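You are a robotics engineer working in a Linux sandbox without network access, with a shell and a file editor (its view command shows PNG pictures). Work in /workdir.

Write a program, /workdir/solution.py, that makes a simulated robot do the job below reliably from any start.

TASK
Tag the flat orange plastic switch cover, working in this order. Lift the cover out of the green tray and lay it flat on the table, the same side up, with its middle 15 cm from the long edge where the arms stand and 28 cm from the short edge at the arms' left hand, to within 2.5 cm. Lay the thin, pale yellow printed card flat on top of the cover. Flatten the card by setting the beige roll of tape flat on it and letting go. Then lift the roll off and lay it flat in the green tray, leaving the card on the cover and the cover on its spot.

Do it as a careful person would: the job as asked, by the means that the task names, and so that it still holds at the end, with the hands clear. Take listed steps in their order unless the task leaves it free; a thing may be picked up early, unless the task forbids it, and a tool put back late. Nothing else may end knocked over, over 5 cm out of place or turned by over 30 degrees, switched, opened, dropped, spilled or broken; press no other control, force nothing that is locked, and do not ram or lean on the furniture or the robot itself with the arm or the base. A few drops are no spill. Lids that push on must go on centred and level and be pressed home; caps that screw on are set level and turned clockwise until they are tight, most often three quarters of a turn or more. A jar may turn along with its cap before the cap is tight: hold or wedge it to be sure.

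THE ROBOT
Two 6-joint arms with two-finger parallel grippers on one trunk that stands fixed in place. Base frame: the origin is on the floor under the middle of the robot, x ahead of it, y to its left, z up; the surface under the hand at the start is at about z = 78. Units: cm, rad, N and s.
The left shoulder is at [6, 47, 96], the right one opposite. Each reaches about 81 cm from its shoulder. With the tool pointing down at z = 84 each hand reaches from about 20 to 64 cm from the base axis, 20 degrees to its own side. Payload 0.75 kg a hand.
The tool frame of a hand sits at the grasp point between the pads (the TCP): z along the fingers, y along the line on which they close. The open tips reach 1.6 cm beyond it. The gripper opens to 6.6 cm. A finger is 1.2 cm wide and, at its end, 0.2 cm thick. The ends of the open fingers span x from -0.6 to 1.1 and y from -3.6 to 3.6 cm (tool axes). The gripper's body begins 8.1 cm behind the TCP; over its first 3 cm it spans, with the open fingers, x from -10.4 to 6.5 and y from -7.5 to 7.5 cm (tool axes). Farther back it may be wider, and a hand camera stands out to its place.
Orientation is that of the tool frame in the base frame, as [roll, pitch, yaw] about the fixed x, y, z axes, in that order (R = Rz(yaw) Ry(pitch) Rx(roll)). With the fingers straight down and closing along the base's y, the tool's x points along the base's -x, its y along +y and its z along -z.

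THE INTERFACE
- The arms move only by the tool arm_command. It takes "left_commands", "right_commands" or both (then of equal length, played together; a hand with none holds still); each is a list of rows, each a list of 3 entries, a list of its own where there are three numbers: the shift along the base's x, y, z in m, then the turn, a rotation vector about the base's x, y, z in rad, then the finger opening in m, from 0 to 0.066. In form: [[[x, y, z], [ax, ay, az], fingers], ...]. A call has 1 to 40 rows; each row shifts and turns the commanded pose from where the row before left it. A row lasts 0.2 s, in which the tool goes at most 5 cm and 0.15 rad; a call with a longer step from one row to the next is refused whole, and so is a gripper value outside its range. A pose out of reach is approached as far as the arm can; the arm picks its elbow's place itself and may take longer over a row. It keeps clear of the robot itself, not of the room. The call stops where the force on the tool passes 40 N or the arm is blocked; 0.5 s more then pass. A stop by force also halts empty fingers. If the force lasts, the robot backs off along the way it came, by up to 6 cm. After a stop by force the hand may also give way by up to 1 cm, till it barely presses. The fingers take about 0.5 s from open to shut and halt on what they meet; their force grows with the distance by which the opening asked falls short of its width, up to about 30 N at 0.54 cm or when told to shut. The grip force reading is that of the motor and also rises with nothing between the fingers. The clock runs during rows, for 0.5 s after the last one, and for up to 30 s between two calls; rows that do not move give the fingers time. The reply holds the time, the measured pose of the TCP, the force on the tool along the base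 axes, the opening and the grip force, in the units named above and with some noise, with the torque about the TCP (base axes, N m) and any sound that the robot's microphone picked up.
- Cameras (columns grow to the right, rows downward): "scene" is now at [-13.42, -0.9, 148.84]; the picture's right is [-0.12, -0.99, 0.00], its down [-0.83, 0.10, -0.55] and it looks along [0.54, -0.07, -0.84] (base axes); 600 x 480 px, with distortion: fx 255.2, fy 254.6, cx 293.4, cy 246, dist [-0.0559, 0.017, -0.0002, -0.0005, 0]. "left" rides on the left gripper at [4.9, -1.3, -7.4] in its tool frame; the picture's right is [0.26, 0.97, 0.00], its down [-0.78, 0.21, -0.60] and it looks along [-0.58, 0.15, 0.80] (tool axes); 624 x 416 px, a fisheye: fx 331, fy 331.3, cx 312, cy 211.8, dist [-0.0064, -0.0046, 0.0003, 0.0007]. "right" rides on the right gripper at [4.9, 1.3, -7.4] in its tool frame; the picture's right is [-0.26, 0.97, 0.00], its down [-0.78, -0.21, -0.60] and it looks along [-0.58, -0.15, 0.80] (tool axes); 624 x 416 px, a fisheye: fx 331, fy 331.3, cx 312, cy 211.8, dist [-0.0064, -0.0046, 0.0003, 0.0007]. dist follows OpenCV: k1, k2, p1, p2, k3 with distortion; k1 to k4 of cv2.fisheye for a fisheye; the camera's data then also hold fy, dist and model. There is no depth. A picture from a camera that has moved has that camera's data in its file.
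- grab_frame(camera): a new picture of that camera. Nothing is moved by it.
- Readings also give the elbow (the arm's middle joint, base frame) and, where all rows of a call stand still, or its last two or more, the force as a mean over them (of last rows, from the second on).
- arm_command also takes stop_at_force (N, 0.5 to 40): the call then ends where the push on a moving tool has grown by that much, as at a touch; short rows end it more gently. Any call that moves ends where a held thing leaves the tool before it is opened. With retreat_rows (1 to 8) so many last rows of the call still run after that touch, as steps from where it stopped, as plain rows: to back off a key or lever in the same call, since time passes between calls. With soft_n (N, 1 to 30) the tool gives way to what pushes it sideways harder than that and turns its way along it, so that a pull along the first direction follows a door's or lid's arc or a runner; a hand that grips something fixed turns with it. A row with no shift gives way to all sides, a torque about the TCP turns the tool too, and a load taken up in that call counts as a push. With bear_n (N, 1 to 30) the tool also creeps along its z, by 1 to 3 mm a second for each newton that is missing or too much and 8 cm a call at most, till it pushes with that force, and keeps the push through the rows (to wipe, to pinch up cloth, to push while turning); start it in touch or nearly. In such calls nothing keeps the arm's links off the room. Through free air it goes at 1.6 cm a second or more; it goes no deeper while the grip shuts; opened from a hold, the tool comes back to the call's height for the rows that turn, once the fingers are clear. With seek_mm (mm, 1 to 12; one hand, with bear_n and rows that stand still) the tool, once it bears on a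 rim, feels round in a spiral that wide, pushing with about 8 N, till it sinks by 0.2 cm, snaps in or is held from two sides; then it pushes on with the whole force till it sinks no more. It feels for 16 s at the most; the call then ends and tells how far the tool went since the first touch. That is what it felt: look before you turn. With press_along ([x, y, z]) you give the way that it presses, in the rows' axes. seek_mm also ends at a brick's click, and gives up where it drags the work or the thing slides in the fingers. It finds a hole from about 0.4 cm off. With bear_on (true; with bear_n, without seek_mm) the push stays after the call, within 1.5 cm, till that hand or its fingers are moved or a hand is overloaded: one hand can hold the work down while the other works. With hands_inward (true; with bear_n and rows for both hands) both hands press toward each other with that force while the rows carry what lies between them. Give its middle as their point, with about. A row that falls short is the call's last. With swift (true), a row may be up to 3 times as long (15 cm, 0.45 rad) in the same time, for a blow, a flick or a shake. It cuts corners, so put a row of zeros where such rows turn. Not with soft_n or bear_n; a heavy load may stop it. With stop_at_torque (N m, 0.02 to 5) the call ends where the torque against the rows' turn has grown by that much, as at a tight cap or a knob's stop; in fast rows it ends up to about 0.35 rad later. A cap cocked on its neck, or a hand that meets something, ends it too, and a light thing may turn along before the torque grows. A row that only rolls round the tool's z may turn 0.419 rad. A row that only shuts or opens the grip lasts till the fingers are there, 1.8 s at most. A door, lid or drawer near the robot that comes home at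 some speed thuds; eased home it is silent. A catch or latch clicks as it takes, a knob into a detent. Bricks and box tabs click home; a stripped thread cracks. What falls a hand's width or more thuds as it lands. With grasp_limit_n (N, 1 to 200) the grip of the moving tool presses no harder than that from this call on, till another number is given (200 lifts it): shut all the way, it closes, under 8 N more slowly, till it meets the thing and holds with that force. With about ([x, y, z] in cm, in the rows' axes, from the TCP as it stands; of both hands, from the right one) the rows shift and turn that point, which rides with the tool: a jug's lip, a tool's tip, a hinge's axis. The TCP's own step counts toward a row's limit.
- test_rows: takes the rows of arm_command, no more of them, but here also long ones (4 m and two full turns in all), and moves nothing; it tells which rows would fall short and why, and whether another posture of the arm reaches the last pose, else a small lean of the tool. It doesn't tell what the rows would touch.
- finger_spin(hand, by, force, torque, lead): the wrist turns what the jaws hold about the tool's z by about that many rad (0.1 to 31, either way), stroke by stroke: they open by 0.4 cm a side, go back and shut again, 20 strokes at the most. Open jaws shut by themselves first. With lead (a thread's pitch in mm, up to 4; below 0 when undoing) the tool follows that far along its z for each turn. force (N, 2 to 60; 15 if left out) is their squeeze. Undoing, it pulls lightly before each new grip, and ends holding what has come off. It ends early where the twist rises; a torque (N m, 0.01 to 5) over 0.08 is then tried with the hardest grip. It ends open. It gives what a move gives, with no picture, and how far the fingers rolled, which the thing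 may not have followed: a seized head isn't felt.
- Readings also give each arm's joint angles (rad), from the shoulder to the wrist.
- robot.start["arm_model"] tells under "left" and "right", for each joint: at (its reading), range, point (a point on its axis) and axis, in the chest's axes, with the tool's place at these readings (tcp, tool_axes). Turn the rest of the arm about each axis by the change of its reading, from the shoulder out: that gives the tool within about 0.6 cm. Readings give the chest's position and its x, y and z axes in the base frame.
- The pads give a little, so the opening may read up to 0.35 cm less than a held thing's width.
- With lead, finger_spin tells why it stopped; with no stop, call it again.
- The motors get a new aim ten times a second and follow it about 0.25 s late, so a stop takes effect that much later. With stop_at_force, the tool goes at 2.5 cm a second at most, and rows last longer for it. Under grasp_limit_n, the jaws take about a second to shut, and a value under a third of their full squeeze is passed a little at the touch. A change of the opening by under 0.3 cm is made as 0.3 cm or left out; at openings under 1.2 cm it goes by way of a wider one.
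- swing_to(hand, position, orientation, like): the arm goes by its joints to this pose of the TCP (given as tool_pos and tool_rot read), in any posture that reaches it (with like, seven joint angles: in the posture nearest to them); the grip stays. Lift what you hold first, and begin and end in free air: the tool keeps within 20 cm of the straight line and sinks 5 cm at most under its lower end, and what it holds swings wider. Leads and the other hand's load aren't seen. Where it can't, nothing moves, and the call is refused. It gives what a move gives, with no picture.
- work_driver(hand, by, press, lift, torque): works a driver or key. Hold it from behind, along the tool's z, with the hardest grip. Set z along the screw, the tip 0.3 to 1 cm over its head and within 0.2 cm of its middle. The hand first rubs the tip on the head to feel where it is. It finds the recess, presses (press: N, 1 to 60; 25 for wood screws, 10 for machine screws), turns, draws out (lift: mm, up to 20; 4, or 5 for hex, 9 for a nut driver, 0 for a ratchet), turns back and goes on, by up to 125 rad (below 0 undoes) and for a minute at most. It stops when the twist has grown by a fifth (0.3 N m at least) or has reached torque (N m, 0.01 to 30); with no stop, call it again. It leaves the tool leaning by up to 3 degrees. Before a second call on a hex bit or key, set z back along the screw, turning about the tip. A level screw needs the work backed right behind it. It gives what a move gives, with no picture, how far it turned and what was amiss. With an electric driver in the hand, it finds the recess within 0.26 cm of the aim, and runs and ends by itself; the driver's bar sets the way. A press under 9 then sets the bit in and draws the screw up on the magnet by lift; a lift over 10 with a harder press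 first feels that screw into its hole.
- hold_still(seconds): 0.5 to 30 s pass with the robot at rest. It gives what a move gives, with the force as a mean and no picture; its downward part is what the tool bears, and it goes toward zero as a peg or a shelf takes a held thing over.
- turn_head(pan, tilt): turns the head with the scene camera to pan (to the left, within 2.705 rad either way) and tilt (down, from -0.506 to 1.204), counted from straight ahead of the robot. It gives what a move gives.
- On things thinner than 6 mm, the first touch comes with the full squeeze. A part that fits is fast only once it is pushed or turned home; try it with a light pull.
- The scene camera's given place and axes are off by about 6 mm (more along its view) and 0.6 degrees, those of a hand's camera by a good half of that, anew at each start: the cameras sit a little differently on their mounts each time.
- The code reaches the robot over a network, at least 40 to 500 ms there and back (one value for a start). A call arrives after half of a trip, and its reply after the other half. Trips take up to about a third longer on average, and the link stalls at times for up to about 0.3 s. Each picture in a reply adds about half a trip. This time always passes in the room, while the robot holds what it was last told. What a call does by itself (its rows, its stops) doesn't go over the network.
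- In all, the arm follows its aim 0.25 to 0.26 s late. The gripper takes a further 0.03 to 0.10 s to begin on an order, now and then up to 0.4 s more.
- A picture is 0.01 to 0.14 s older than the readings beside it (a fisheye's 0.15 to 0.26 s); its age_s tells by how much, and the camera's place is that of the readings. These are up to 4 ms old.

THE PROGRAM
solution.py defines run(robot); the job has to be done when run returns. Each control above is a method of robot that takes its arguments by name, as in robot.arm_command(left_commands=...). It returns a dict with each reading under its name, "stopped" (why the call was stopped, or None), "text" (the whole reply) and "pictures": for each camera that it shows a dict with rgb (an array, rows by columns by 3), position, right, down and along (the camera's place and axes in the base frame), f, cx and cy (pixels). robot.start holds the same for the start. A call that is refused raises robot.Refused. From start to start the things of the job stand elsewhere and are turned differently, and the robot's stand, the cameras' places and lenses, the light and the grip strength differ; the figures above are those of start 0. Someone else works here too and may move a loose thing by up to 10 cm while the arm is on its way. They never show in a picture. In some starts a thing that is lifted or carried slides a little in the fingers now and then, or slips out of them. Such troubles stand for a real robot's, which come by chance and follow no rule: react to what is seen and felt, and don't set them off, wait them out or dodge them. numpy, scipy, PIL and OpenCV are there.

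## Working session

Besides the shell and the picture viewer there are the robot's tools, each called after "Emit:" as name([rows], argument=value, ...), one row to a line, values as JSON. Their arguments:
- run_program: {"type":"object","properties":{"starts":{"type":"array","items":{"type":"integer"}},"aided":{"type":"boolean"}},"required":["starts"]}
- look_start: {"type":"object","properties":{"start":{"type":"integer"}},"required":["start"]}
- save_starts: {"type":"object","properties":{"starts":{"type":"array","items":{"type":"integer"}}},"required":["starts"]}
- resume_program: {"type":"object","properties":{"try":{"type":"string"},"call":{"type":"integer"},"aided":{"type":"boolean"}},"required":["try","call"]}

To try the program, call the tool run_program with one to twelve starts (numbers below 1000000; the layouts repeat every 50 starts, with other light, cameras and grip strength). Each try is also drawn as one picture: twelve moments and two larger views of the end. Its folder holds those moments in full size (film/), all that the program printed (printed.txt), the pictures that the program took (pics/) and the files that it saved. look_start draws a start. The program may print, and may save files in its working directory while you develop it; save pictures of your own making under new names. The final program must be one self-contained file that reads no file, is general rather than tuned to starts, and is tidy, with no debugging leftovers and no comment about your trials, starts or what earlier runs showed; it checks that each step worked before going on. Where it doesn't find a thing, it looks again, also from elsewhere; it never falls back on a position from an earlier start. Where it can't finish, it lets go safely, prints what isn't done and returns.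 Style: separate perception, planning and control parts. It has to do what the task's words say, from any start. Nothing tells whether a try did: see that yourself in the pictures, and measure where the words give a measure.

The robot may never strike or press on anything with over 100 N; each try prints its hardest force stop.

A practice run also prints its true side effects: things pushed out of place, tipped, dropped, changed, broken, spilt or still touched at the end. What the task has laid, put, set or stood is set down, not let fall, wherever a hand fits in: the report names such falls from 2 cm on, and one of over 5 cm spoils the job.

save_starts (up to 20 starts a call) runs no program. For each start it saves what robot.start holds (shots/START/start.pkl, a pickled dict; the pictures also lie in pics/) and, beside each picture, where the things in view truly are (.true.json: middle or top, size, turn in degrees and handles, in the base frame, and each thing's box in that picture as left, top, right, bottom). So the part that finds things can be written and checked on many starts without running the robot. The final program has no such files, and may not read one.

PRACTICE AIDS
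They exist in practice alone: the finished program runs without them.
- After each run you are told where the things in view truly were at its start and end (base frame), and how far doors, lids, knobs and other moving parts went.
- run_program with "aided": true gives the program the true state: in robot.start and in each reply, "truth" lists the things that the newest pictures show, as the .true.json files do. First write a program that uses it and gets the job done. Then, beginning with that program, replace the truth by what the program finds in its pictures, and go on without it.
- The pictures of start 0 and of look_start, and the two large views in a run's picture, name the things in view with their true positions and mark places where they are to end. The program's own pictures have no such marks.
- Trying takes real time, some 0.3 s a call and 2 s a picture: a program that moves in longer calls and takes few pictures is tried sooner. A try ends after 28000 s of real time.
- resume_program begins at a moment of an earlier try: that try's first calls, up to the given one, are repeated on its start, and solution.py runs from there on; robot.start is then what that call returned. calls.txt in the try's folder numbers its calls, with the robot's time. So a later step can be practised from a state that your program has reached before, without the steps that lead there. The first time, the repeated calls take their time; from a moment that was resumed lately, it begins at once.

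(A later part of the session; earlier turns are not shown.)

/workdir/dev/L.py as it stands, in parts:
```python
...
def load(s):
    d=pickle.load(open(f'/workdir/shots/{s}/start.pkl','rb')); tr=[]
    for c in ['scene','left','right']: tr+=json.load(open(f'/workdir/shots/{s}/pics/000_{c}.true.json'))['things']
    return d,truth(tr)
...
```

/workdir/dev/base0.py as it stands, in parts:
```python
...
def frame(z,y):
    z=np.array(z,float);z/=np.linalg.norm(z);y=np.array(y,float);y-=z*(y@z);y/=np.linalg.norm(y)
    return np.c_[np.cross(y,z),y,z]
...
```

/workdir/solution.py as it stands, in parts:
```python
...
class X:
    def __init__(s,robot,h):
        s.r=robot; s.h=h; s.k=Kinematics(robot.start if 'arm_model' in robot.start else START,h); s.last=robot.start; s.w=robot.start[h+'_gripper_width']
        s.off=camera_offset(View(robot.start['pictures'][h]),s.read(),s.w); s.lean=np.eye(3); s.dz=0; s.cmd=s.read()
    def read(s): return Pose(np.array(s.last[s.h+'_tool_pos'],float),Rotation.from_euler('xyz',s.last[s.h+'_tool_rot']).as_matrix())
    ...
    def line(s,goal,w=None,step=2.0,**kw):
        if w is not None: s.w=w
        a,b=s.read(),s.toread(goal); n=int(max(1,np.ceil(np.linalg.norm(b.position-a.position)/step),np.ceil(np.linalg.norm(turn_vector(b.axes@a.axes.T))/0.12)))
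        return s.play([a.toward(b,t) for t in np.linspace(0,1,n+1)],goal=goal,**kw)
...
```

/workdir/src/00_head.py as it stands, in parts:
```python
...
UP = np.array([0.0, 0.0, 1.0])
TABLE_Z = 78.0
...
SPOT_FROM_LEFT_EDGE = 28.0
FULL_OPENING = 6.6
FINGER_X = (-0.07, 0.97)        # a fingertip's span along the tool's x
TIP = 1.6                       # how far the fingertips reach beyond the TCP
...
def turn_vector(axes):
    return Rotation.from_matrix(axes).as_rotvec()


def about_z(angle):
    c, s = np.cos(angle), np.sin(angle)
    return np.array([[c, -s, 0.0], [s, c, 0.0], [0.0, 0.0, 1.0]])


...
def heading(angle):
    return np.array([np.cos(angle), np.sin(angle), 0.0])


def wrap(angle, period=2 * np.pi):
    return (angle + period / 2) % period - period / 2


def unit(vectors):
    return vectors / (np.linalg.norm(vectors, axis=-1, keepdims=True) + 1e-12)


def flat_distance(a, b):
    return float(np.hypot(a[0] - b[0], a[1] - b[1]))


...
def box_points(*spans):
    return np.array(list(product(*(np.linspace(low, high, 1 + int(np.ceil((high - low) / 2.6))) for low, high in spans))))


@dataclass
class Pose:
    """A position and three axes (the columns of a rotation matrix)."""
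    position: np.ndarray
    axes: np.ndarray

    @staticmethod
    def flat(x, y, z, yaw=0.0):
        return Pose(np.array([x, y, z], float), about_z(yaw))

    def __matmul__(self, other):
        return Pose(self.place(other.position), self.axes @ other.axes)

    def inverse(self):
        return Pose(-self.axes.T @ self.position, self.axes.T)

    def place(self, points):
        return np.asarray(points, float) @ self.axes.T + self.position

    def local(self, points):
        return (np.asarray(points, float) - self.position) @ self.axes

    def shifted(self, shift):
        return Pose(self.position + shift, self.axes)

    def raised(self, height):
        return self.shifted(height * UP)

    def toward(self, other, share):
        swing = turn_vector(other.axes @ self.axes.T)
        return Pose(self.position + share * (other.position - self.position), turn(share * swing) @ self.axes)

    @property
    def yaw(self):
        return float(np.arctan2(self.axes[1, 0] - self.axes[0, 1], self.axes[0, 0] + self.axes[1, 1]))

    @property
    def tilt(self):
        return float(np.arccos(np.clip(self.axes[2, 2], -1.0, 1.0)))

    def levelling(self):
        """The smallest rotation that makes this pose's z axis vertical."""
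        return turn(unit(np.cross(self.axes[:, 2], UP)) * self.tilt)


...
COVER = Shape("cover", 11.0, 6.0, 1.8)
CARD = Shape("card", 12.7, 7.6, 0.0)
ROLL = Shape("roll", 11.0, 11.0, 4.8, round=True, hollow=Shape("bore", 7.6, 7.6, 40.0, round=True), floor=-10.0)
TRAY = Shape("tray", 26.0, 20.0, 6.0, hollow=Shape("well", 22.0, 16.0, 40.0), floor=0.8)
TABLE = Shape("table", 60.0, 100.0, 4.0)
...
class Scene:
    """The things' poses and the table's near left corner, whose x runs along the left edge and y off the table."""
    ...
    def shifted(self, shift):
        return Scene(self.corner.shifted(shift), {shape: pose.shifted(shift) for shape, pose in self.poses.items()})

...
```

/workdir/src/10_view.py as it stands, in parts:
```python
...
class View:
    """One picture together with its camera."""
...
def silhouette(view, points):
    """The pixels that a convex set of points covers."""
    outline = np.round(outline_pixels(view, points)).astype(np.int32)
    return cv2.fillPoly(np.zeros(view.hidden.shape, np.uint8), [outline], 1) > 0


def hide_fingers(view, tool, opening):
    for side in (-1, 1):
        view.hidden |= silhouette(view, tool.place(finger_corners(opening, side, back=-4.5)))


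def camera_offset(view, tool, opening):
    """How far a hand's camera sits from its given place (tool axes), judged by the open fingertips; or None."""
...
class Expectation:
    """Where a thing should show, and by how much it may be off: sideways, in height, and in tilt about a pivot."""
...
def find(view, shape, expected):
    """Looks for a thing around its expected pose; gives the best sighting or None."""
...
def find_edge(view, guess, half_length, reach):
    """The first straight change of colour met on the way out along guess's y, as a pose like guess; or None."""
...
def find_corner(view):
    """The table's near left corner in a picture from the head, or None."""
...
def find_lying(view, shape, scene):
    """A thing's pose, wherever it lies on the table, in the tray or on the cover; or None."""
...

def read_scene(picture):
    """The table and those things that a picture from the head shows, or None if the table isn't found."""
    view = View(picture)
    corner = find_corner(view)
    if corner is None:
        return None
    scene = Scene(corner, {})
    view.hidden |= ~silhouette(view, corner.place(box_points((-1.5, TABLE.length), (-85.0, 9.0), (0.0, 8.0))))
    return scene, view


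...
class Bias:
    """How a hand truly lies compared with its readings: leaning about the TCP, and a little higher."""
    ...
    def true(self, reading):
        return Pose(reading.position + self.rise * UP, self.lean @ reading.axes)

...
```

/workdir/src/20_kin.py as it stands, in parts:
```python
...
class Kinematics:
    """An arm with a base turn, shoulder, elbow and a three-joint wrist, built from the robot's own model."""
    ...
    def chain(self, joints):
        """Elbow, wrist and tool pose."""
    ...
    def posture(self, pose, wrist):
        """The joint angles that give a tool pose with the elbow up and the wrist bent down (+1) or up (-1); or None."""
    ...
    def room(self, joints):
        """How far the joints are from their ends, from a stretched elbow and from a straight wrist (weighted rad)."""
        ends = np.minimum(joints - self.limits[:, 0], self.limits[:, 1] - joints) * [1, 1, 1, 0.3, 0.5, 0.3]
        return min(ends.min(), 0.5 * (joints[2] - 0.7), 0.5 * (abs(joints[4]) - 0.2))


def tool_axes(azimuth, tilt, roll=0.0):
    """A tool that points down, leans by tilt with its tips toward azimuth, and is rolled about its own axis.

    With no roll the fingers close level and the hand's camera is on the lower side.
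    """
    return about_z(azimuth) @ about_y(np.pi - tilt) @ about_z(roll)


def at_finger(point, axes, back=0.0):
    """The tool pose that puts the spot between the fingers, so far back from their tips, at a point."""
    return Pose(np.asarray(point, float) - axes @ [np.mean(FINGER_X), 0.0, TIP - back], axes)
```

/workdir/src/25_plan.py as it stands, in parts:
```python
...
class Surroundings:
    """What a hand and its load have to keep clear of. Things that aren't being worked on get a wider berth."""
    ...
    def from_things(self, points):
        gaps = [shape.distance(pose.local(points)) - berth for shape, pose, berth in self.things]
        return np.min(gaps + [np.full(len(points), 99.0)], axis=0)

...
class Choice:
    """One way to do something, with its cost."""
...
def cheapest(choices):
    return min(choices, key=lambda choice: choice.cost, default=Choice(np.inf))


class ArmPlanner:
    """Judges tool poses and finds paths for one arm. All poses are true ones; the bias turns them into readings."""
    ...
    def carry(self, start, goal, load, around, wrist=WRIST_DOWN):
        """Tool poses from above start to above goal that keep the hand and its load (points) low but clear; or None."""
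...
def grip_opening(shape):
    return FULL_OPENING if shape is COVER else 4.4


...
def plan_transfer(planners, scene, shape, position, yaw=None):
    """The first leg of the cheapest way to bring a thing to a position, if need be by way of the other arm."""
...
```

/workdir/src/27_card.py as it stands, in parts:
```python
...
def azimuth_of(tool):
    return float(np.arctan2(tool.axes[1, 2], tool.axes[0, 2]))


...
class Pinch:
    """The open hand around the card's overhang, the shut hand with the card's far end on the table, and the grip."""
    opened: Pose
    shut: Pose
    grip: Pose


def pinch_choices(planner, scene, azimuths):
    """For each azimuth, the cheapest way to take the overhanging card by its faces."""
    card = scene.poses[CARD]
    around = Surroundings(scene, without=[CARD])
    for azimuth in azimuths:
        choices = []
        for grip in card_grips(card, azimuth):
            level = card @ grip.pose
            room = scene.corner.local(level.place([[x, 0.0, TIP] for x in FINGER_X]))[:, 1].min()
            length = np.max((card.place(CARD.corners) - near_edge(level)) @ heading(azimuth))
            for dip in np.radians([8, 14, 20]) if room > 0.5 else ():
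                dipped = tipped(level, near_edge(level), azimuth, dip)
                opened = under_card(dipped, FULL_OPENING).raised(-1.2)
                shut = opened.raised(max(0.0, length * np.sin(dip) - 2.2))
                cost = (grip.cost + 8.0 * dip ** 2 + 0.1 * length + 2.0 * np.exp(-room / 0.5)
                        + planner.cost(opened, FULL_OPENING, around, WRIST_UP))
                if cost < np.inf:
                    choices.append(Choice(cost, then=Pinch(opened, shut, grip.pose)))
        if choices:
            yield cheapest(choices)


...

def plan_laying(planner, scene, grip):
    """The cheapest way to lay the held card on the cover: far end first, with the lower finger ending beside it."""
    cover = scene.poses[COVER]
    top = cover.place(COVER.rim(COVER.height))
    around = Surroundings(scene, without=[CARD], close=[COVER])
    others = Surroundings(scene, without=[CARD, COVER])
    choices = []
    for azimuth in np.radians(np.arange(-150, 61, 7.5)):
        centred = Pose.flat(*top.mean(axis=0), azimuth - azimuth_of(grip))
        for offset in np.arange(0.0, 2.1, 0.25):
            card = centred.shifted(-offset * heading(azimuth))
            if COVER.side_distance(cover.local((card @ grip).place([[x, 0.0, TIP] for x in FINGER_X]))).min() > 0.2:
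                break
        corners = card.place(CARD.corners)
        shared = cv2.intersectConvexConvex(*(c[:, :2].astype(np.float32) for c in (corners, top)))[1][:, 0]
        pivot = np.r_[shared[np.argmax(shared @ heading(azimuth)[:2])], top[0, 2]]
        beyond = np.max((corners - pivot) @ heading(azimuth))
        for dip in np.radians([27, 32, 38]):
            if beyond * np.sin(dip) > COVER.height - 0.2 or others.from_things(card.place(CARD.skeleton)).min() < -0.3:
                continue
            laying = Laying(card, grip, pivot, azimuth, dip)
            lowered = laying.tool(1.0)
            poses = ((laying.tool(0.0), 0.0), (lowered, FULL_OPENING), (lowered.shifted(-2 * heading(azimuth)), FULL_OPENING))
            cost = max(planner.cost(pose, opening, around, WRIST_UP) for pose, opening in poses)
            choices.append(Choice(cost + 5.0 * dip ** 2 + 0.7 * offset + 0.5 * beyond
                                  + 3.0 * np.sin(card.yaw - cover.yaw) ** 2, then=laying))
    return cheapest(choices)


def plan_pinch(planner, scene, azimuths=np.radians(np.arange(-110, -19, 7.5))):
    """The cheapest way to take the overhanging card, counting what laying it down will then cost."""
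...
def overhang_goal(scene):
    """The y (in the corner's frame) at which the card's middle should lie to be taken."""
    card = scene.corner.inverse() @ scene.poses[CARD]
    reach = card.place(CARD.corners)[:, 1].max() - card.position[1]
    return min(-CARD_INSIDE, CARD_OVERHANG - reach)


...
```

```bash
cd /workdir; python3 - <<'E'
v=open('src/10_view.py').read()
a=v.index('def read_scene'); b=v.index('@dataclass\nclass Bias')
v=v[:a]+'''def table_view(picture):
    """The table's corner in a picture from the head (or None), and the view with all but the table hidden."""
    view = View(picture)
    corner = find_corner(view)
    if corner is not None:
        view.hidden |= ~silhouette(view, corner.place(box_points((-1.5, TABLE.length), (-85.0, 9.0), (0.0, 8.0))))
    return corner, view


'''+v[b:]
v=v.rstrip('\n')+'''


@dataclass
class Doubt:
    """How far a thing may show from where it's expected: sideways, in height and in tilt."""
    sideways: float
    height: float
    tilt: float


FIRST_LOOK = Doubt(13.0, 0.5, 0.08)
LATER_LOOK = Doubt(11.0, 0.2, 0.02)


def locate(view, reading, bias, shape, pose, doubt):
    """Sees a thing that lies level at a known height, from a hand. Gives its pose and the hand's bias, or None.

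    What looks tilted or too high is put down to the hand, and so is a small turn at a first look.
    """
    expected = reading @ bias.true(reading).inverse() @ pose
    sighting = find(view, shape, Expectation(expected, doubt.sideways, doubt.height, doubt.tilt, reading.position))
    if sighting is None:
        return None
    lean = Pose(reading.position, bias.lean @ sighting.pose.axes).levelling() @ bias.lean
    turned = 0.0 if shape.round else wrap(Pose(reading.position, lean @ sighting.pose.axes).yaw - pose.yaw, np.pi)
    if doubt is FIRST_LOOK and abs(turned) < 0.17:
        lean, turned = about_z(-turned) @ lean, 0.0
    x, y, z = reading.position + lean @ (sighting.pose.position - reading.position)
    return Pose.flat(x, y, pose.position[2], pose.yaw + turned), Bias(lean, pose.position[2] - z)


def inspect(view, shape, expected, doubt):
    """The pose of a thing that may be tilted or raised, turned as little from the expected pose as its looks allow."""
    sighting = find(view, shape, Expectation(expected, doubt.sideways, doubt.height, doubt.tilt))
    if sighting is None:
        return None
    turned = (expected.inverse() @ sighting.pose).yaw
    return sighting.pose @ Pose.flat(0, 0, 0, (0.0 if shape.round else wrap(turned, np.pi)) - turned)

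'''
open('src/10_view.py','w').write(v)

c=open('src/27_card.py').read()
a=c.index('@dataclass\nclass Stroke')
c=c[:a]+'''def finger_axes(planner, around, point, shift):
    """The cheapest tool axes with which the shut fingertips can go from a point by a level shift."""
    toward = point + shift / 2 - planner.model.shoulder
    choices = []
    for aside, tilt, roll in product((0.0, -0.5, 0.5), np.radians([10, 22, 34, 46]), np.radians([0, -45, -90, 45, 90])):
        tool = at_finger(point, tool_axes(np.arctan2(toward[1], toward[0]) + aside, tilt, roll))
        cost = max(planner.cost(tool.shifted(share * shift).raised(0.8), 0.0, around) for share in (0.0, 0.5, 1.0))
        if planner.posture(viewpoint(tool.axes, point)) is not None:
            choices.append(Choice(cost + 4.0 * tilt ** 3 + 0.5 * abs(aside), then=tool.axes))
    return cheapest(choices)


def pressing_point(scene):
    """Where to press on the card: a little inward of its middle, so that the fingers stay over the table."""
    return scene.poses[CARD].position + scene.corner.axes @ [-1.0, -1.5, 0.0]


@dataclass
class Drag:
    """The hand's axes, where the card's middle is to go (corner's frame), and whether it can be taken there."""
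    axes: np.ndarray
    end: np.ndarray
    last: bool


def plan_drag(planner, scene):
    """The next straight stroke that slides the card toward a place at the left edge where it can be taken."""
    card = scene.poses[CARD]
    start = scene.corner.local(card.position)
    around = Surroundings(scene, without=[CARD])
    present_gap = around.from_things(card.place(CARD.skeleton)).min()

    def passable(a, b):
        shifts = (np.linspace(a, b, 12) - start) @ scene.corner.axes.T
        points = (card.place(CARD.skeleton) + shifts[:, None]).reshape(-1, 3)
        return around.from_things(points).min() > min(0.5, present_gap - 0.1)

    best = Choice(np.inf)
    for x in sorted({start[0], *np.arange(10.0, 40.0, 4.0)}, key=lambda x: abs(x - start[0])):
        goal = np.array([x, overhang_goal(scene), start[2]])
        detours = [np.array([far, start[1], start[2]]) for far in (x, x + 6.0, x - 6.0)]
        via = next((v for v in [goal] + detours if passable(start, v) and passable(v, goal)), None)
        if via is None:
            continue
        cost = 0.15 * (flat_distance(start, via) + flat_distance(via, goal)) + (0.0 if via is goal else 3.0)
        if cost + 7.0 > best.cost:
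            continue
        later = Scene(scene.corner, {**scene.poses, CARD: card.shifted(scene.corner.axes @ (goal - start))})
        cost += plan_pinch(planner, later, np.radians([-90, -75, -60, -45, -30])).cost
        if cost < best.cost:
            hand = finger_axes(planner, around, pressing_point(scene), scene.corner.axes @ (via - start))
            best = min(best, Choice(cost + 0.5 * hand.cost, then=Drag(hand.then, via, via is goal)),
                       key=lambda choice: choice.cost)
    return best.then

'''
open('src/27_card.py','w').write(c)
k=open('src/20_kin.py').read()
k=k.rstrip('\n')+'''


def viewpoint(axes, point, distance=10.0):
    """The tool pose from which the hand's camera has a good view of a point."""
    return Pose(point - axes @ [-2.5, 0.0, distance], axes)

'''
open('src/20_kin.py','w').write(k)
E
cat > src/30_arm.py <<'E'

# ======================================================================================================
# Control
# ======================================================================================================

BACKLASH = np.array([0.001, 0.019, 0.007, 0.002, 0.004, 0.002])     # by how much each joint trails its command
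PARKED = np.array([-0.05, -0.35, 1.75, 0.0, 1.3, 0.0])
PARKED_WRIST_UP = np.array([-0.05, -0.35, 2.2, 0.0, -0.5, 0.0])
PRESS = {"bear_n": 2.0, "press_along": [0.0, 0.0, -1.0]}


class Setback(Exception):
    """A step didn't go as planned."""


class Arm:
    """Moves one arm in closed loop and takes pictures with its camera."""

    def __init__(self, robot, side):
        self.robot, self.side = robot, side
        self.planner = ArmPlanner(robot.start, side)
        self.model = self.planner.model
        self.reply = robot.start
        self.opening = FULL_OPENING
        self.slack = np.zeros(6)        # on which side of its play each joint rests, from -1 to 1
        self.mount = camera_offset(View(robot.start["pictures"][side]), self.reading, self.width)

    @property
    def reading(self):
        return Pose(np.array(self.reply[f"{self.side}_tool_pos"], float),
                    Rotation.from_euler("xyz", self.reply[f"{self.side}_tool_rot"]).as_matrix())

    @property
    def pose(self):
        return self.planner.bias.true(self.reading)

    @property
    def joints(self):
        return np.delete(np.array(self.reply[f"{self.side}_joint angles"], float), 2)

    @property
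    def wrist(self):
        return WRIST_DOWN if self.joints[4] > 0 else WRIST_UP

    @property
    def width(self):
        return float(self.reply[f"{self.side}_gripper_width"])

    def view(self):
        picture = self.robot.grab_frame(camera=self.side)["pictures"][self.side]
        if self.mount is None and self.width > FULL_OPENING - 0.2:
            self.mount = camera_offset(View(picture), self.reading, self.width)
        view = View(picture, 0.0 if self.mount is None else self.reading.axes @ self.mount)
        hide_fingers(view, self.reading, self.width)
        return view

    def send(self, rows, **options):
        """Plays rows of shift (cm), turn and opening (cm). Tells whether they ran to their end."""
        rows = [[(np.asarray(shift, float) / 100).tolist(), np.asarray(swing, float).tolist(),
                 float(np.clip(opening / 100, 0.0, 0.066))] for shift, swing, opening in rows]
        for first in range(0, len(rows), 40):
            self.reply = self.robot.arm_command(**{f"{self.side}_commands": rows[first:first + 40]}, **options)
            if self.reply["stopped"]:
                return False
        return True

    def rest(self, rows=1):
        return [(np.zeros(3), np.zeros(3), self.opening)] * rows

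    def grip(self, opening):
        self.opening = opening
        self.send(self.rest(3))

    def follow(self, path, speed=2.0, openings=None, **options):
        """Goes through joint angles at a speed (cm a row), aiming ahead of each joint by its backlash."""
        path = np.vstack([self.joints, path])
        openings = np.full(len(path), self.opening) if openings is None else np.r_[openings[0], openings]
        slacks = [self.slack]
        for step in np.diff(path, axis=0):
            slacks.append(np.clip(slacks[-1] + step / 0.004, -1.0, 1.0))
        aims = path + BACKLASH * slacks
        poses = [self.model.forward(aim) for aim in aims]
        efforts = [max(np.linalg.norm(b.position - a.position) / speed,
                       np.linalg.norm(turn_vector(b.axes @ a.axes.T)) / 0.12, abs(change) / 0.8, 1e-6)
                   for a, b, change in zip(poses, poses[1:], np.diff(openings))]
        run = np.r_[0.0, np.cumsum(efforts)]
        stations = np.linspace(0.0, run[-1], 1 + int(np.ceil(run[-1])))
        table = np.column_stack([np.interp(stations, run, column) for column in np.c_[aims, openings].T])
        poses = [self.model.forward(row[:6]) for row in table]
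        self.opening = float(openings[-1])
        finished = self.send([(b.position - a.position, turn_vector(b.axes @ a.axes.T), opening)
                              for a, b, opening in zip(poses, poses[1:], table[1:, 6])] + self.rest(), **options)
        measured = np.clip((aims[-1] - self.joints) / BACKLASH, -1.0, 1.0)
        self.slack = np.where(np.abs(self.joints - path[0]) > 0.05, slacks[-1], measured)
        if not finished:
            raise Setback(f"the {self.side} arm was stopped: {self.reply['stopped']}")

    def glide(self, *poses, speed=2.0, openings=None):
        """Goes in straight lines through tool poses, with the given opening reached at each."""
        openings = [self.opening] * len(poses) if openings is None else openings
        path, widths = [], []
        for a, b, before, after in zip((self.pose, *poses), poses, (self.opening, *openings), openings):
            length = max(np.linalg.norm(b.position - a.position), 15.0 * np.linalg.norm(turn_vector(b.axes @ a.axes.T)))
            for share in np.linspace(0.0, 1.0, 2 + int(length / 0.4))[1:]:
                path.append(self.planner.posture(a.toward(b, share), self.wrist))
                widths.append(before + share * (after - before))
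        if any(joints is None for joints in path):
            raise Setback(f"a place is out of the {self.side} arm's reach")
        self.follow(path, speed, widths)

    def settle(self, goal, tolerance=0.3, across=0.3, speed=2.0):
        """Goes to a pose and corrects until it's within a tolerance, and within another along the closing line."""
        for _ in range(6):
            self.glide(goal, speed=speed)
            error = goal.local(self.pose.position)
            if np.linalg.norm(error) < tolerance and abs(error[1]) < across:
                break

    def rise(self, height):
        """Goes up, drawing the hand in toward the shoulder where the arm would otherwise be too short."""
        inward = unit((self.model.shoulder - self.pose.position) * [1.0, 1.0, 0.0])
        goals = [self.pose.raised(height).shifted(share * height * inward) for share in (0.0, 0.2, 0.5, 1.0)]
        self.glide(next((goal for goal in goals if self.planner.posture(goal, self.wrist) is not None), goals[0]))

    def swing(self, joints, around):
        self.follow(self.planner.swing(self.joints, joints, self.opening, around)[1:], speed=4.0)

    def park(self, around):
        parked = PARKED if self.wrist == WRIST_DOWN else PARKED_WRIST_UP
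        if np.abs(self.joints - parked).max() > 0.2:
            self.swing(parked, around)

    def swing_to(self, pose, around, wrist=WRIST_DOWN):
        """Goes by the joints to a pose; the wrist changes its bend in the parked place, where there's room."""
        if np.linalg.norm(turn_vector(pose.axes @ self.pose.axes.T)) > 0.5:
            self.planner.bias = Bias(np.eye(3), 0.0)
        joints = self.planner.posture(pose, wrist)
        if joints is None:
            raise Setback(f"a place is out of the {self.side} arm's reach")
        if wrist != self.wrist:
            self.park(around)
            parked = PARKED if wrist == WRIST_DOWN else PARKED_WRIST_UP
            goal = self.model.forward(parked)
            self.reply = self.robot.swing_to(hand=self.side, position=goal.position.tolist(),
                                             orientation=Rotation.from_matrix(goal.axes).as_euler("xyz").tolist(),
                                             like=np.insert(parked, 2, 0.0).tolist())
        self.swing(joints, around)

    def touch_down(self, lowest):
        """Sinks until the hand bears lightly on something, but not much below a height. Tells whether it does."""
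        for _ in range(5):
            before = self.pose.position[2]
            self.send(self.rest(2), **PRESS)
            self.slack[1] = 1.0
            if before - self.pose.position[2] < 0.15:
                return True
            if self.pose.position[2] < lowest:
                return False
        return False

    def rub(self, shift):
        """Moves the fingertips by a level shift while they bear on what's under them, and ends without side strain."""
        start, asked = self.pose.position, np.zeros(3)
        for share in (0.9, 0.8, 0.8, 0.8, 0.8):
            missing = (start + shift - self.pose.position) * [1.0, 1.0, 0.0]
            if np.linalg.norm(missing) < 0.25:
                break
            count = 1 + int(np.linalg.norm(missing) / 0.5)
            self.send([(share * missing / count, np.zeros(3), self.opening)] * count + self.rest(), **PRESS)
            asked += share * missing
        strain = (start + asked - self.pose.position) * [1.0, 1.0, 0.0]
        count = 1 + int(np.linalg.norm(strain))
        self.send([(-strain / count, np.zeros(3), self.opening)] * count)

E
cat > src/40_job.py <<'E'

HEAD_POSES = ((0.05, 0.95), (0.3, 0.85), (-0.3, 1.0))


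class Job:
    """The steps of the job. Each begins from a fresh survey, and is judged by the next one."""

    def __init__(self, robot):
        self.robot = robot
        self.arms = {side: Arm(robot, side) for side in ("left", "right")}
        self.scene = Scene(Pose.flat(30.0, 40.0, TABLE_Z), {})

    def around(self, **choice):
        return Surroundings(self.scene, **choice)

    # Looking

    def survey(self):
        for arm in self.arms.values():
            arm.park(self.around())
        self.robot.turn_head(pan=HEAD_POSES[0][0], tilt=HEAD_POSES[0][1])
        corner, view = table_view(self.robot.grab_frame(camera="scene")["pictures"]["scene"])
        before = self.scene
        self.scene = Scene(corner, {})
        for shape in (TRAY, COVER, CARD, ROLL):
            pose = find_lying(view, shape, self.scene)
            if pose is None and shape in before.poses:
                pose = corner @ before.corner.inverse() @ before.poses[shape]
            self.scene.poses[shape] = pose

    def look(self, arm, shape, doubt, anchored=True):
        """Sees a thing from a hand. A small shift is the cameras' disagreement and moves the whole scene with it.

        Tells whether the thing lay where it was expected.
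        """
        self.view = arm.view()
        found = locate(self.view, arm.reading, arm.planner.bias, shape, self.scene.poses[shape], doubt)
        if found is None:
            raise Setback(f"the {arm.side} hand doesn't see the {shape.name}")
        pose, arm.planner.bias = found
        shift = pose.position - self.scene.poses[shape].position
        stayed = np.linalg.norm(shift) < (3.0 if doubt is FIRST_LOOK else 1.5)
        if anchored and stayed:
            self.scene = self.scene.shifted(shift)
        self.scene.poses[shape] = pose
        return stayed

    def look_at_edge(self, arm):
        """Corrects the table's left edge by the picture in which the card was just seen."""
        to_picture = arm.reading @ arm.pose.inverse()
        card, corner = self.scene.poses[CARD], self.scene.corner
        self.view.hidden |= silhouette(self.view, (to_picture @ card).place(CARD.corners))
        beside = corner @ Pose.flat(corner.local(card.position)[0], 0.0, 0.0)
        edge = find_edge(self.view, to_picture @ beside, 14.0, 3.5)
        if edge is None:
            raise Setback("the left hand doesn't see the table's edge")
        outward_by = beside.local((to_picture.inverse() @ edge).position)[1] + EDGE_ROUNDING
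        self.scene.corner = corner @ Pose.flat(0.0, outward_by, 0.0)

    # The cover and the roll

    def pick(self, arm, shape, leg):
        """Takes a thing as planned, and gives its pose in the tool frame."""
        self.scene.poses[shape] = leg.pick
        opening = grip_opening(shape)

        def grasp(back=0.0):
            tool = self.scene.poses[shape] @ leg.grip
            return tool.shifted(-back * tool.axes[:, 2])

        def middle():
            return self.scene.poses[shape].place([0.0, 0.0, shape.height])

        arm.grip(FULL_OPENING)
        arm.swing_to(viewpoint(grasp().axes, middle()), self.around())
        if not self.look(arm, shape, FIRST_LOOK):
            raise Setback(f"the {shape.name} has been moved")
        above = (shape.height - leg.grip.place([0.0, 0.0, TIP])[2] + 1.0) / -grasp().axes[2, 2]
        arm.glide(grasp(above + 3.0), openings=[opening])
        for _ in range(4):
            arm.settle(grasp(above), across=0.1)
            if not self.look(arm, shape, LATER_LOOK):
                raise Setback(f"the {shape.name} has been moved")
            if abs(grasp().local(arm.pose.position)[1]) < (0.13 if shape is COVER else 0.4):
                break
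        arm.glide(grasp(), speed=1.0)
        if np.linalg.norm(arm.pose.position - grasp().position) > 0.35:
            arm.glide(grasp(), speed=1.0)
        if arm.pose.position[2] - grasp().position[2] > 0.7:
            raise Setback(f"the fingers didn't get down around the {shape.name}")
        arm.grip(0.0)
        self.check_hold(arm, shape)
        held = arm.pose.inverse() @ self.scene.poses[shape]
        return held.shifted([0.0, (leg.grip.inverse().position - held.position)[1], 0.0])

    @staticmethod
    def check_hold(arm, shape):
        thickness = COVER.width if shape is COVER else (ROLL.width - ROLL.hollow.width) / 2
        if not thickness - 0.7 < arm.width < thickness + 0.9:
            raise Setback(f"the {shape.name} isn't in the {arm.side} hand")

    def look_in_hand(self, arm, shape, held):
        self.check_hold(arm, shape)
        seen = inspect(arm.view(), shape, arm.reading @ held, Doubt(3.0, 0.5, 0.08))
        return held if seen is None else arm.reading.inverse() @ seen

    def put(self, arm, shape, held, place):
        """Carries a held thing low over the table and sets it down."""
        around = self.around(without=[shape])
        path = arm.planner.carry(arm.pose, place @ held.inverse(), held.place(shape.skeleton), around)
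        if path is None:
            raise Setback(f"no way was found to carry the {shape.name}")
        arm.glide(*path)
        held = self.look_in_hand(arm, shape, held)
        goal = place @ held.inverse()
        arm.settle(goal.raised(1.5), tolerance=0.5, across=0.5)
        arm.touch_down(goal.position[2] - 1.5)
        self.check_hold(arm, shape)
        self.scene.poses[shape] = place
        arm.grip(grip_opening(shape))
        arm.glide(arm.pose.shifted(-7.0 * arm.pose.axes[:, 2]), speed=1.2)

    def bring(self, shape, position, yaw=None):
        """Brings a thing to a position, or to where the other arm can take it on."""
        leg = plan_transfer([arm.planner for arm in self.arms.values()], self.scene, shape, position, yaw)
        if leg is None:
            raise Setback(f"no way was found to move the {shape.name}")
        arm = self.arms[leg.side]
        place = self.scene.corner.inverse() @ leg.place
        held = self.pick(arm, shape, leg)
        self.put(arm, shape, held, self.scene.corner @ place)

    # The card

    def drag_card(self, arm):
        """Slides the card by one stroke toward the left edge. Tells whether it can now be taken."""
        drag = plan_drag(arm.planner, self.scene)
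        if drag is None:
            raise Setback("no way was found to slide the card")
        arm.grip(FULL_OPENING)
        arm.swing_to(viewpoint(drag.axes, self.scene.poses[CARD].position), self.around())
        if not self.look(arm, CARD, FIRST_LOOK):
            return False
        for _ in range(5):
            if drag.last and self.scene.corner.local(self.scene.poses[CARD].position)[1] > -12.0:
                self.look_at_edge(arm)
                drag.end[1] = overhang_goal(self.scene)
            middle = self.scene.corner.local(self.scene.poses[CARD].position)
            missing = drag.end - middle
            if abs(missing[0]) < 1.5 and missing[1] < 0.4 and middle[1] < -0.7:
                return drag.last
            missing[1] -= 0.1 * max(0.0, missing[1] - 3.0)
            tool = at_finger(pressing_point(self.scene), drag.axes)
            arm.glide(tool.raised(3.5), openings=[0.0])
            arm.settle(tool.raised(1.3), tolerance=0.5, across=0.5)
            if not arm.touch_down(tool.position[2] - 1.2):
                raise Setback("the fingers didn't meet the card")
            before = arm.pose.position
            arm.rub(self.scene.corner.axes @ missing)
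            self.scene.poses[CARD] = self.scene.poses[CARD].shifted((arm.pose.position - before) * [1.0, 1.0, 0.0])
            arm.rise(4.0)
            arm.glide(viewpoint(drag.axes, self.scene.poses[CARD].position), openings=[FULL_OPENING])
            self.look(arm, CARD, LATER_LOOK, anchored=False)
        return False

    def take_card(self, arm):
        """Takes the overhanging card by its faces, and gives the grip."""
        pinch = plan_pinch(arm.planner, self.scene).then
        if pinch is None:
            raise Setback("no way was found to take the card")
        azimuth = azimuth_of(pinch.opened)
        forward = heading(azimuth)

        def look(doubt):
            if not self.look(arm, CARD, doubt):
                raise Setback("the card has been moved")
            choice = cheapest(pinch_choices(arm.planner, self.scene, [azimuth], [pinch.dip]))
            if choice.then is None:
                raise Setback("no way was found to take the card")
            return choice.then

        arm.swing_to(pinch.opened.shifted(-5.0 * forward).raised(5.0), self.around(), WRIST_UP)
        pinch = look(FIRST_LOOK)
        arm.settle(pinch.opened.shifted(-3.0 * forward), tolerance=0.4, across=0.4)
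        pinch = look(LATER_LOOK)
        arm.settle(pinch.opened, tolerance=0.3, speed=1.0)
        arm.view()
        held = pinch.grip.inverse().shifted((arm.pose.local(pinch.opened.position)) * [1.0, 0.0, 1.0])
        arm.glide(arm.pose.shifted(pinch.shut.position - pinch.opened.position), openings=[1.4])
        arm.grip(0.0)
        arm.view()
        return held.inverse()

    def lay_card(self, arm, grip):
        laying = plan_laying(arm.planner, self.scene, grip).then
        if laying is None:
            raise Setback("no way was found to lay the card")
        before = laying.tool(0.0).shifted(-7.0 * heading(laying.azimuth) + 1.0 * UP)
        path = arm.planner.carry(arm.pose, before, grip.inverse().place(CARD.skeleton), self.around(without=[CARD]), WRIST_UP)
        if path is None:
            raise Setback("no way was found to carry the card")
        arm.glide(*path)
        self.look(arm, COVER, FIRST_LOOK)
        laying = plan_laying(arm.planner, self.scene, grip, [laying.azimuth]).then
        arm.glide(laying.tool(0.0).raised(2.5))
        arm.view()
        arm.settle(laying.tool(0.0).raised(0.3), speed=1.0)
        arm.view()
        shares = np.linspace(0.2, 1.0, 5)
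        for share in shares:
            arm.glide(laying.tool(share), openings=[share * FULL_OPENING], speed=0.8)
            arm.view()
        arm.glide(arm.pose.shifted(-3.0 * heading(laying.azimuth)), speed=0.8)
        arm.view()
        self.scene.poses[CARD] = laying.card
        arm.glide(arm.pose.shifted(-2.0 * heading(laying.azimuth)).raised(6.0))
        return inspect(arm.view(), CARD, arm.reading @ arm.pose.inverse() @ laying.card, Doubt(10.0, 1.0, 0.2))


def run(robot):
    job = Job(robot)
    job.survey()
    job.bring(COVER, job.scene.spot, job.scene.poses[CARD].yaw + 0.8)
    job.survey()
    arm = job.arms["left"]
    job.drag_card(arm)
    job.lay_card(arm, job.take_card(arm))
    job.survey()
    job.bring(ROLL, job.scene.poses[COVER].place([0.0, 0.0, COVER.height]))
    job.survey()
    job.bring(ROLL, job.scene.poses[TRAY].place([0.0, 0.0, TRAY.floor]))
    job.survey()
E
python3 - <<'E'
c=open('/workdir/src/27_card.py').read()
c=c.replace('''    grip: Pose


def pinch_choices(planner, scene, azimuths):''','''    grip: Pose
    dip: float


def pinch_choices(planner, scene, azimuths, dips=np.radians([8, 14, 20])):''')
c=c.replace("for dip in np.radians([8, 14, 20]) if room > 0.5 else ():","for dip in dips if room > 0.4 else ():")
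c=c.replace("Pinch(opened, shut, grip.pose)","Pinch(opened, shut, grip.pose, dip)")
c=c.replace("def plan_laying(planner, scene, grip):","def plan_laying(planner, scene, grip, azimuths=np.radians(np.arange(-150, 61, 7.5))):")
c=c.replace("    for azimuth in np.radians(np.arange(-150, 61, 7.5)):","    for azimuth in azimuths:")
open('/workdir/src/27_card.py','w').write(c)
h=open('/workdir/src/00_head.py').read()
h=h.replace("FULL_OPENING = 6.6","EDGE_ROUNDING = 0.3             # the table's edge lies this far beyond where its top's colour ends\nFULL_OPENING = 6.6")
open('/workdir/src/00_head.py','w').write(h)
E
cat > dev/hooks.py <<'E'

# ---- development hooks ----
import pickle, traceback, sys
np.set_printoptions(precision=2,suppress=True,linewidth=220)
_NAMES={'blank switch cover':COVER,'head route card':CARD,'tape roll':ROLL,'moulder good tray':TRAY}
_LOG=[]; _T={}; _N=[0]; _LAST={}
def _p(p): return 'None' if p is None else f"{p.position}y{np.degrees(p.yaw):.0f}"+(f"t{np.degrees(p.tilt):.1f}" if p.tilt>1e-3 else '')
def _t(shape): 
    t=_T.get(shape)
    return '' if t is None else f"T{t['centre']}y{t['yaw']:.0f}t{t['tilt']}z{t['foot_top_z']}"+('' if t['n']==_N[0] else '(old)')
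class _Robot:
    def __init__(s,r): s._r=r; s.start=r.start; s.Refused=r.Refused
    def __getattr__(s,n):
        f=getattr(s._r,n)
        def g(**kw):
            _N[0]+=1; r=f(**kw)
            for t in r.get('truth',[]) or []:
                if t['name'] in _NAMES and 'centre' in t: _T[_NAMES[t['name']]]={**t,'n':_N[0]}
            if 'left_tool_pos' in r: _LAST.update(r)
            if n=='grab_frame': print(f"   pic {_N[0]} {kw['camera']}",*[sh.name+_t(sh) for sh in (COVER,CARD,ROLL) if sh in _T and _T[sh]['n']==_N[0]])
            extra=[k for k in r if k not in s.start and k not in ('truth','taken','stopped','text','pictures') and 'mean' not in k and 'allow' not in k]
            if r.get('stopped') or extra: print(f"   !! {_N[0]} {n} stopped={r.get('stopped')}",[(k,str(r[k])[:150]) for k in extra])
            _LOG.append((_N[0],n,kw,{k:v for k,v in r.items() if k not in ('pictures','text')},{k:{a:b for a,b in v.items() if a!='rgb'} for k,v in (r.get('pictures') or {}).items()}))
            return r
        return g
def _wrap(cls,name,after):
    f=getattr(cls,name) if cls else globals()[name]
    def g(*a,**k):
        r=f(*a,**k); after(r,*a,**k); return r
    if cls: setattr(cls,name,g)
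    else: globals()[name]=g
def _st(a): return f"[{_N[0]} t{a.reply['time']:.0f}] {a.side[0]} at{a.pose.position} w{a.width:.2f}"
def _err(a,g): return f"err{a.pose.position-g.position}{np.degrees(turn_vector(a.pose.axes@g.axes.T)).round(1)}"
_wrap(Arm,'glide',lambda r,a,*p,**k: print(' ',_st(a),sys._getframe(2).f_code.co_name,_err(a,p[-1])))
_wrap(Arm,'swing_to',lambda r,a,p,*x,**k: print(' ',_st(a),'swing_to',_err(a,p),'q',a.joints))
_wrap(Arm,'touch_down',lambda r,a,low: print(' ',_st(a),'touch_down',r,'lowest',round(low,2),'F',a.reply.get(a.side+'_mean force')))
_wrap(Arm,'rub',lambda r,a,s: print(' ',_st(a),'rub',s))
_wrap(Arm,'grip',lambda r,a,w: print(' ',_st(a),'grip',w,a.reply[a.side+'_finger_force']))
_F=[None]
_wrap(None,'find',lambda r,*a: _F.__setitem__(0,r))
def _f(): return 'nofit' if _F[0] is None else f"vis{_F[0].visible:.2f} m{_F[0].matched:.2f} odd{_F[0].oddness:.1f}"
_wrap(None,'locate',lambda r,v,rd,b,sh,p,d: print('  locate',sh.name,'exp',_p(p),'->',r and (_p(r[0])+f" lean{np.degrees(turn_vector(r[1].lean)).round(1)} rise{r[1].rise:.2f}"),_f()))
_wrap(None,'inspect',lambda r,v,sh,p,d: print('  inspect',sh.name,'rel',r and (str((p.inverse()@r).position)+str(np.degrees(turn_vector((p.inverse()@r).axes)).round(1))),_f()))
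_wrap(Job,'survey',lambda r,j,*a,**k: print('SURVEY corner',_p(j.scene.corner),*[f"{s.name}{_p(p and j.scene.corner.inverse()@p)}" for s,p in j.scene.poses.items()]))
_wrap(Job,'look_at_edge',lambda r,j,*a: print('  edge',_p(j.scene.corner),'card rel',j.scene.corner.local(j.scene.poses[CARD].position)))
_wrap(None,'plan_transfer',lambda r,P,sc,sh,*a: print('LEG',sh.name,r and f"{r.side} tilt{np.degrees(np.arccos(-r.grip.axes[2,2])):.0f}{'lo' if r.grip.axes[0,0]<0 else 'hi'} {_p(r.pick)} -> {_p(r.place)}"))
_wrap(None,'plan_drag',lambda r,*a: print('DRAG',r and (r.end,r.last,np.degrees(np.arccos(-r.axes[2,2])).round())))
def _lay(r,pl,sc,g,*a):
    if sys._getframe(2).f_code.co_name!='plan_pinch': l=r.then; print('LAY',l and f"az{np.degrees(l.azimuth):.0f} dip{np.degrees(l.dip):.0f} card{_p(l.card)} cover{_p(sc.poses[COVER])} cost{r.cost:.1f}")
_wrap(None,'plan_laying',_lay)
def _pin(r,pl,sc,*a):
    if sys._getframe(2).f_code.co_name!='plan_drag': p=r.then; print('PINCH',p and f"az{np.degrees(azimuth_of(p.opened)):.0f} dip{np.degrees(p.dip):.0f} grip{p.grip.position} cost{r.cost:.1f}")
_wrap(None,'plan_pinch',_pin)
_run=run
def run(robot):
    try: _run(_Robot(robot))
    except Exception: print(traceback.format_exc()[-1500:])
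    pickle.dump(_LOG,open('log.pkl','wb'))
E
cat > dev/build.sh <<'E'
#!/bin/sh
cd /workdir; if [ "$1" = final ]; then cat src/*.py > solution.py; else cat src/*.py dev/hooks.py > solution.py; fi; python3 -c "import ast;ast.parse(open('solution.py').read())"; wc -l solution.py
E
chmod +x dev/build.sh; dev/build.sh; python3 - <<'E'
exec(open('/workdir/dev/L.py').read())
d,t=load(0)
for h in ('left','right'):
  k=Kinematics(d,h)
  for q in (PARKED,PARKED_WRIST_UP): e,w,p=k.chain(q); print(e,w,p.position,p.axes[:,2])
E
```

```text
1476 solution.py
[  1.31  46.76 126.23] [ 30.83  48.23 131.32] [ 39.36  48.66 113.27] [ 0.43  0.02 -0.9 ]
[  1.31  46.76 126.23] [ 30.11  48.2  117.96] [ 49.57  49.17 122.33] [0.97 0.05 0.22]
[  1.3  -46.78 126.22] [ 30.83 -48.25 131.32] [ 39.36 -48.68 113.27] [ 0.43 -0.02 -0.9 ]
[  1.3  -46.78 126.22] [ 30.11 -48.22 117.95] [ 49.57 -49.19 122.33] [ 0.97 -0.05  0.22]
```

Emit:
run_program(starts=[0], aided=true)

```text
start 0: the program ran to its end; ended at 125 s after 74 calls; force stops 0; side effects: none; picture: runs/007_start0/film.png
truly, at the start (base frame, cm): blank switch cover middle [52.9, -35.0, 79.7], turned 0.0 degrees; moulder table top [55.0, -30.0, 78.0], turned 0.0 degrees; head route card middle [63.1, 14.9, 78.0], turned 21.0 degrees; tape roll middle [45.8, 12.5, 80.4], turned 174.0 degrees; moulder good tray top [52.9, -35.0, 78.8], turned 0.0 degrees; moulder good tray middle [52.9, -35.0, 81.0], turned 0.0 degrees; measuring jug middle [55.9, -60.0, 85.2], turned 90.0 degrees
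truly, at the end (base frame, cm): blank switch cover middle [50.5, -8.1, 78.9], turned 49.0 degrees; moulder table top [55.0, -30.0, 78.0], turned 0.0 degrees; head route card middle [61.0, 17.8, 78.0], turned 19.0 degrees; tape roll middle [45.8, 12.5, 80.4], turned 174.0 degrees; moulder good tray top [52.9, -35.0, 78.8], turned 0.0 degrees; measuring jug middle [55.9, -60.0, 85.2], turned 90.0 degrees; moulder good tray middle [52.9, -35.0, 81.0], turned 0.0 degrees
  ]y19 -> [61.43 17.34 78.  ]y18 lean[ 0.8 -1.4 -1.4] rise0.00 vis1.00 m1.00 odd0.0
  edge [35.15 20.92 78.  ]y-1 card rel [26.32 -3.24  0.  ]
  [58 t101] l at[60.01 16.2  83.38] w0.00 drag_card err[-0.29 -0.08  0.28][-0.4  0.   0.3]
  [59 t102] l at[60.35 16.17 81.03] w0.00 settle err[ 0.05 -0.11  0.13][-0.2 -0.3 -0.1]
  [64 t108] l at[60.58 16.05 79.69] w0.00 touch_down True lowest 78.4 F [0.78, -0.53, 6.67]
  [69 t115] l at[60.32 16.88 79.67] w0.00 rub [-0.31  0.96  0.  ]
  [70 t117] l at[59.94 17.   81.89] w0.00 rise err[-0.38  0.12 -1.78][0.8 1.7 0.1]
  [71 t120] l at[56.05 19.12 87.17] w6.59 drag_card err[ 0.44 -0.15  0.56][-0.4 -0.5  0.1]
   pic 72 left coverT[50.5, -8.1, 78.9]y49t0z[78.0, 79.8] cardT[61.0, 17.8, 78.0]y19t0z[78.0, 78.0] rollT[45.8, 12.5, 80.4]y174t0z[78.0, 82.8]
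  locate card exp [61.17 18.17 78.  ]y18 -> [61.06 18.19 78.  ]y18 lean[ 1.  -1.4 -1.4] rise0.02 vis1.00 m1.00 odd0.2
  edge [35.15 20.92 78.  ]y-1 card rel [25.94 -2.39  0.  ]
PINCH az-65 dip8 grip[4.04 3.75 0.  ] cost8.1
Traceback (most recent call last):
  File "solution.py", line 1474, in run
    try: _run(_Robot(robot))
         ~~~~^^^^^^^^^^^^^^^
  File "solution.py", line 1413, in run
    job.lay_card(arm, job.take_card(arm))
                      ~~~~~~~~~~~~~^^^^^
  File "solution.py", line 1368, in take_card
    arm.swing_to(pinch.opened.shifted(-5.0 * forward).raised(5.0), self.around(), WRIST_UP)
    ~~~~~~~~~~~~^^^^^^^^^^^^^^^^^^^^^^^^^^^^^^^^^^^^^^^^^^^^^^^^^^^^^^^^^^^^^^^^^^^^^^^^^^^
  File "solution.py", line 1447, in g
    r=f(*a,**k); after(r,*a,**k); return r
  File "solution.py", line 1156, in swing_to
    self.reply = self.robot.swing_to(hand=self.side, position=goal.position.tolist(),
                 ~~~~~~~~~~~~~~~~~~~^^^^^^^^^^^^^^^^^^^^^^^^^^^^^^^^^^^^^^^^^^^^^^^^^
  File "solution.py", line 1434, in g
    _N[0]+=1; r=f(**kw)
                ~^^^^^^
Refused: it found no way there; nothing moved
```

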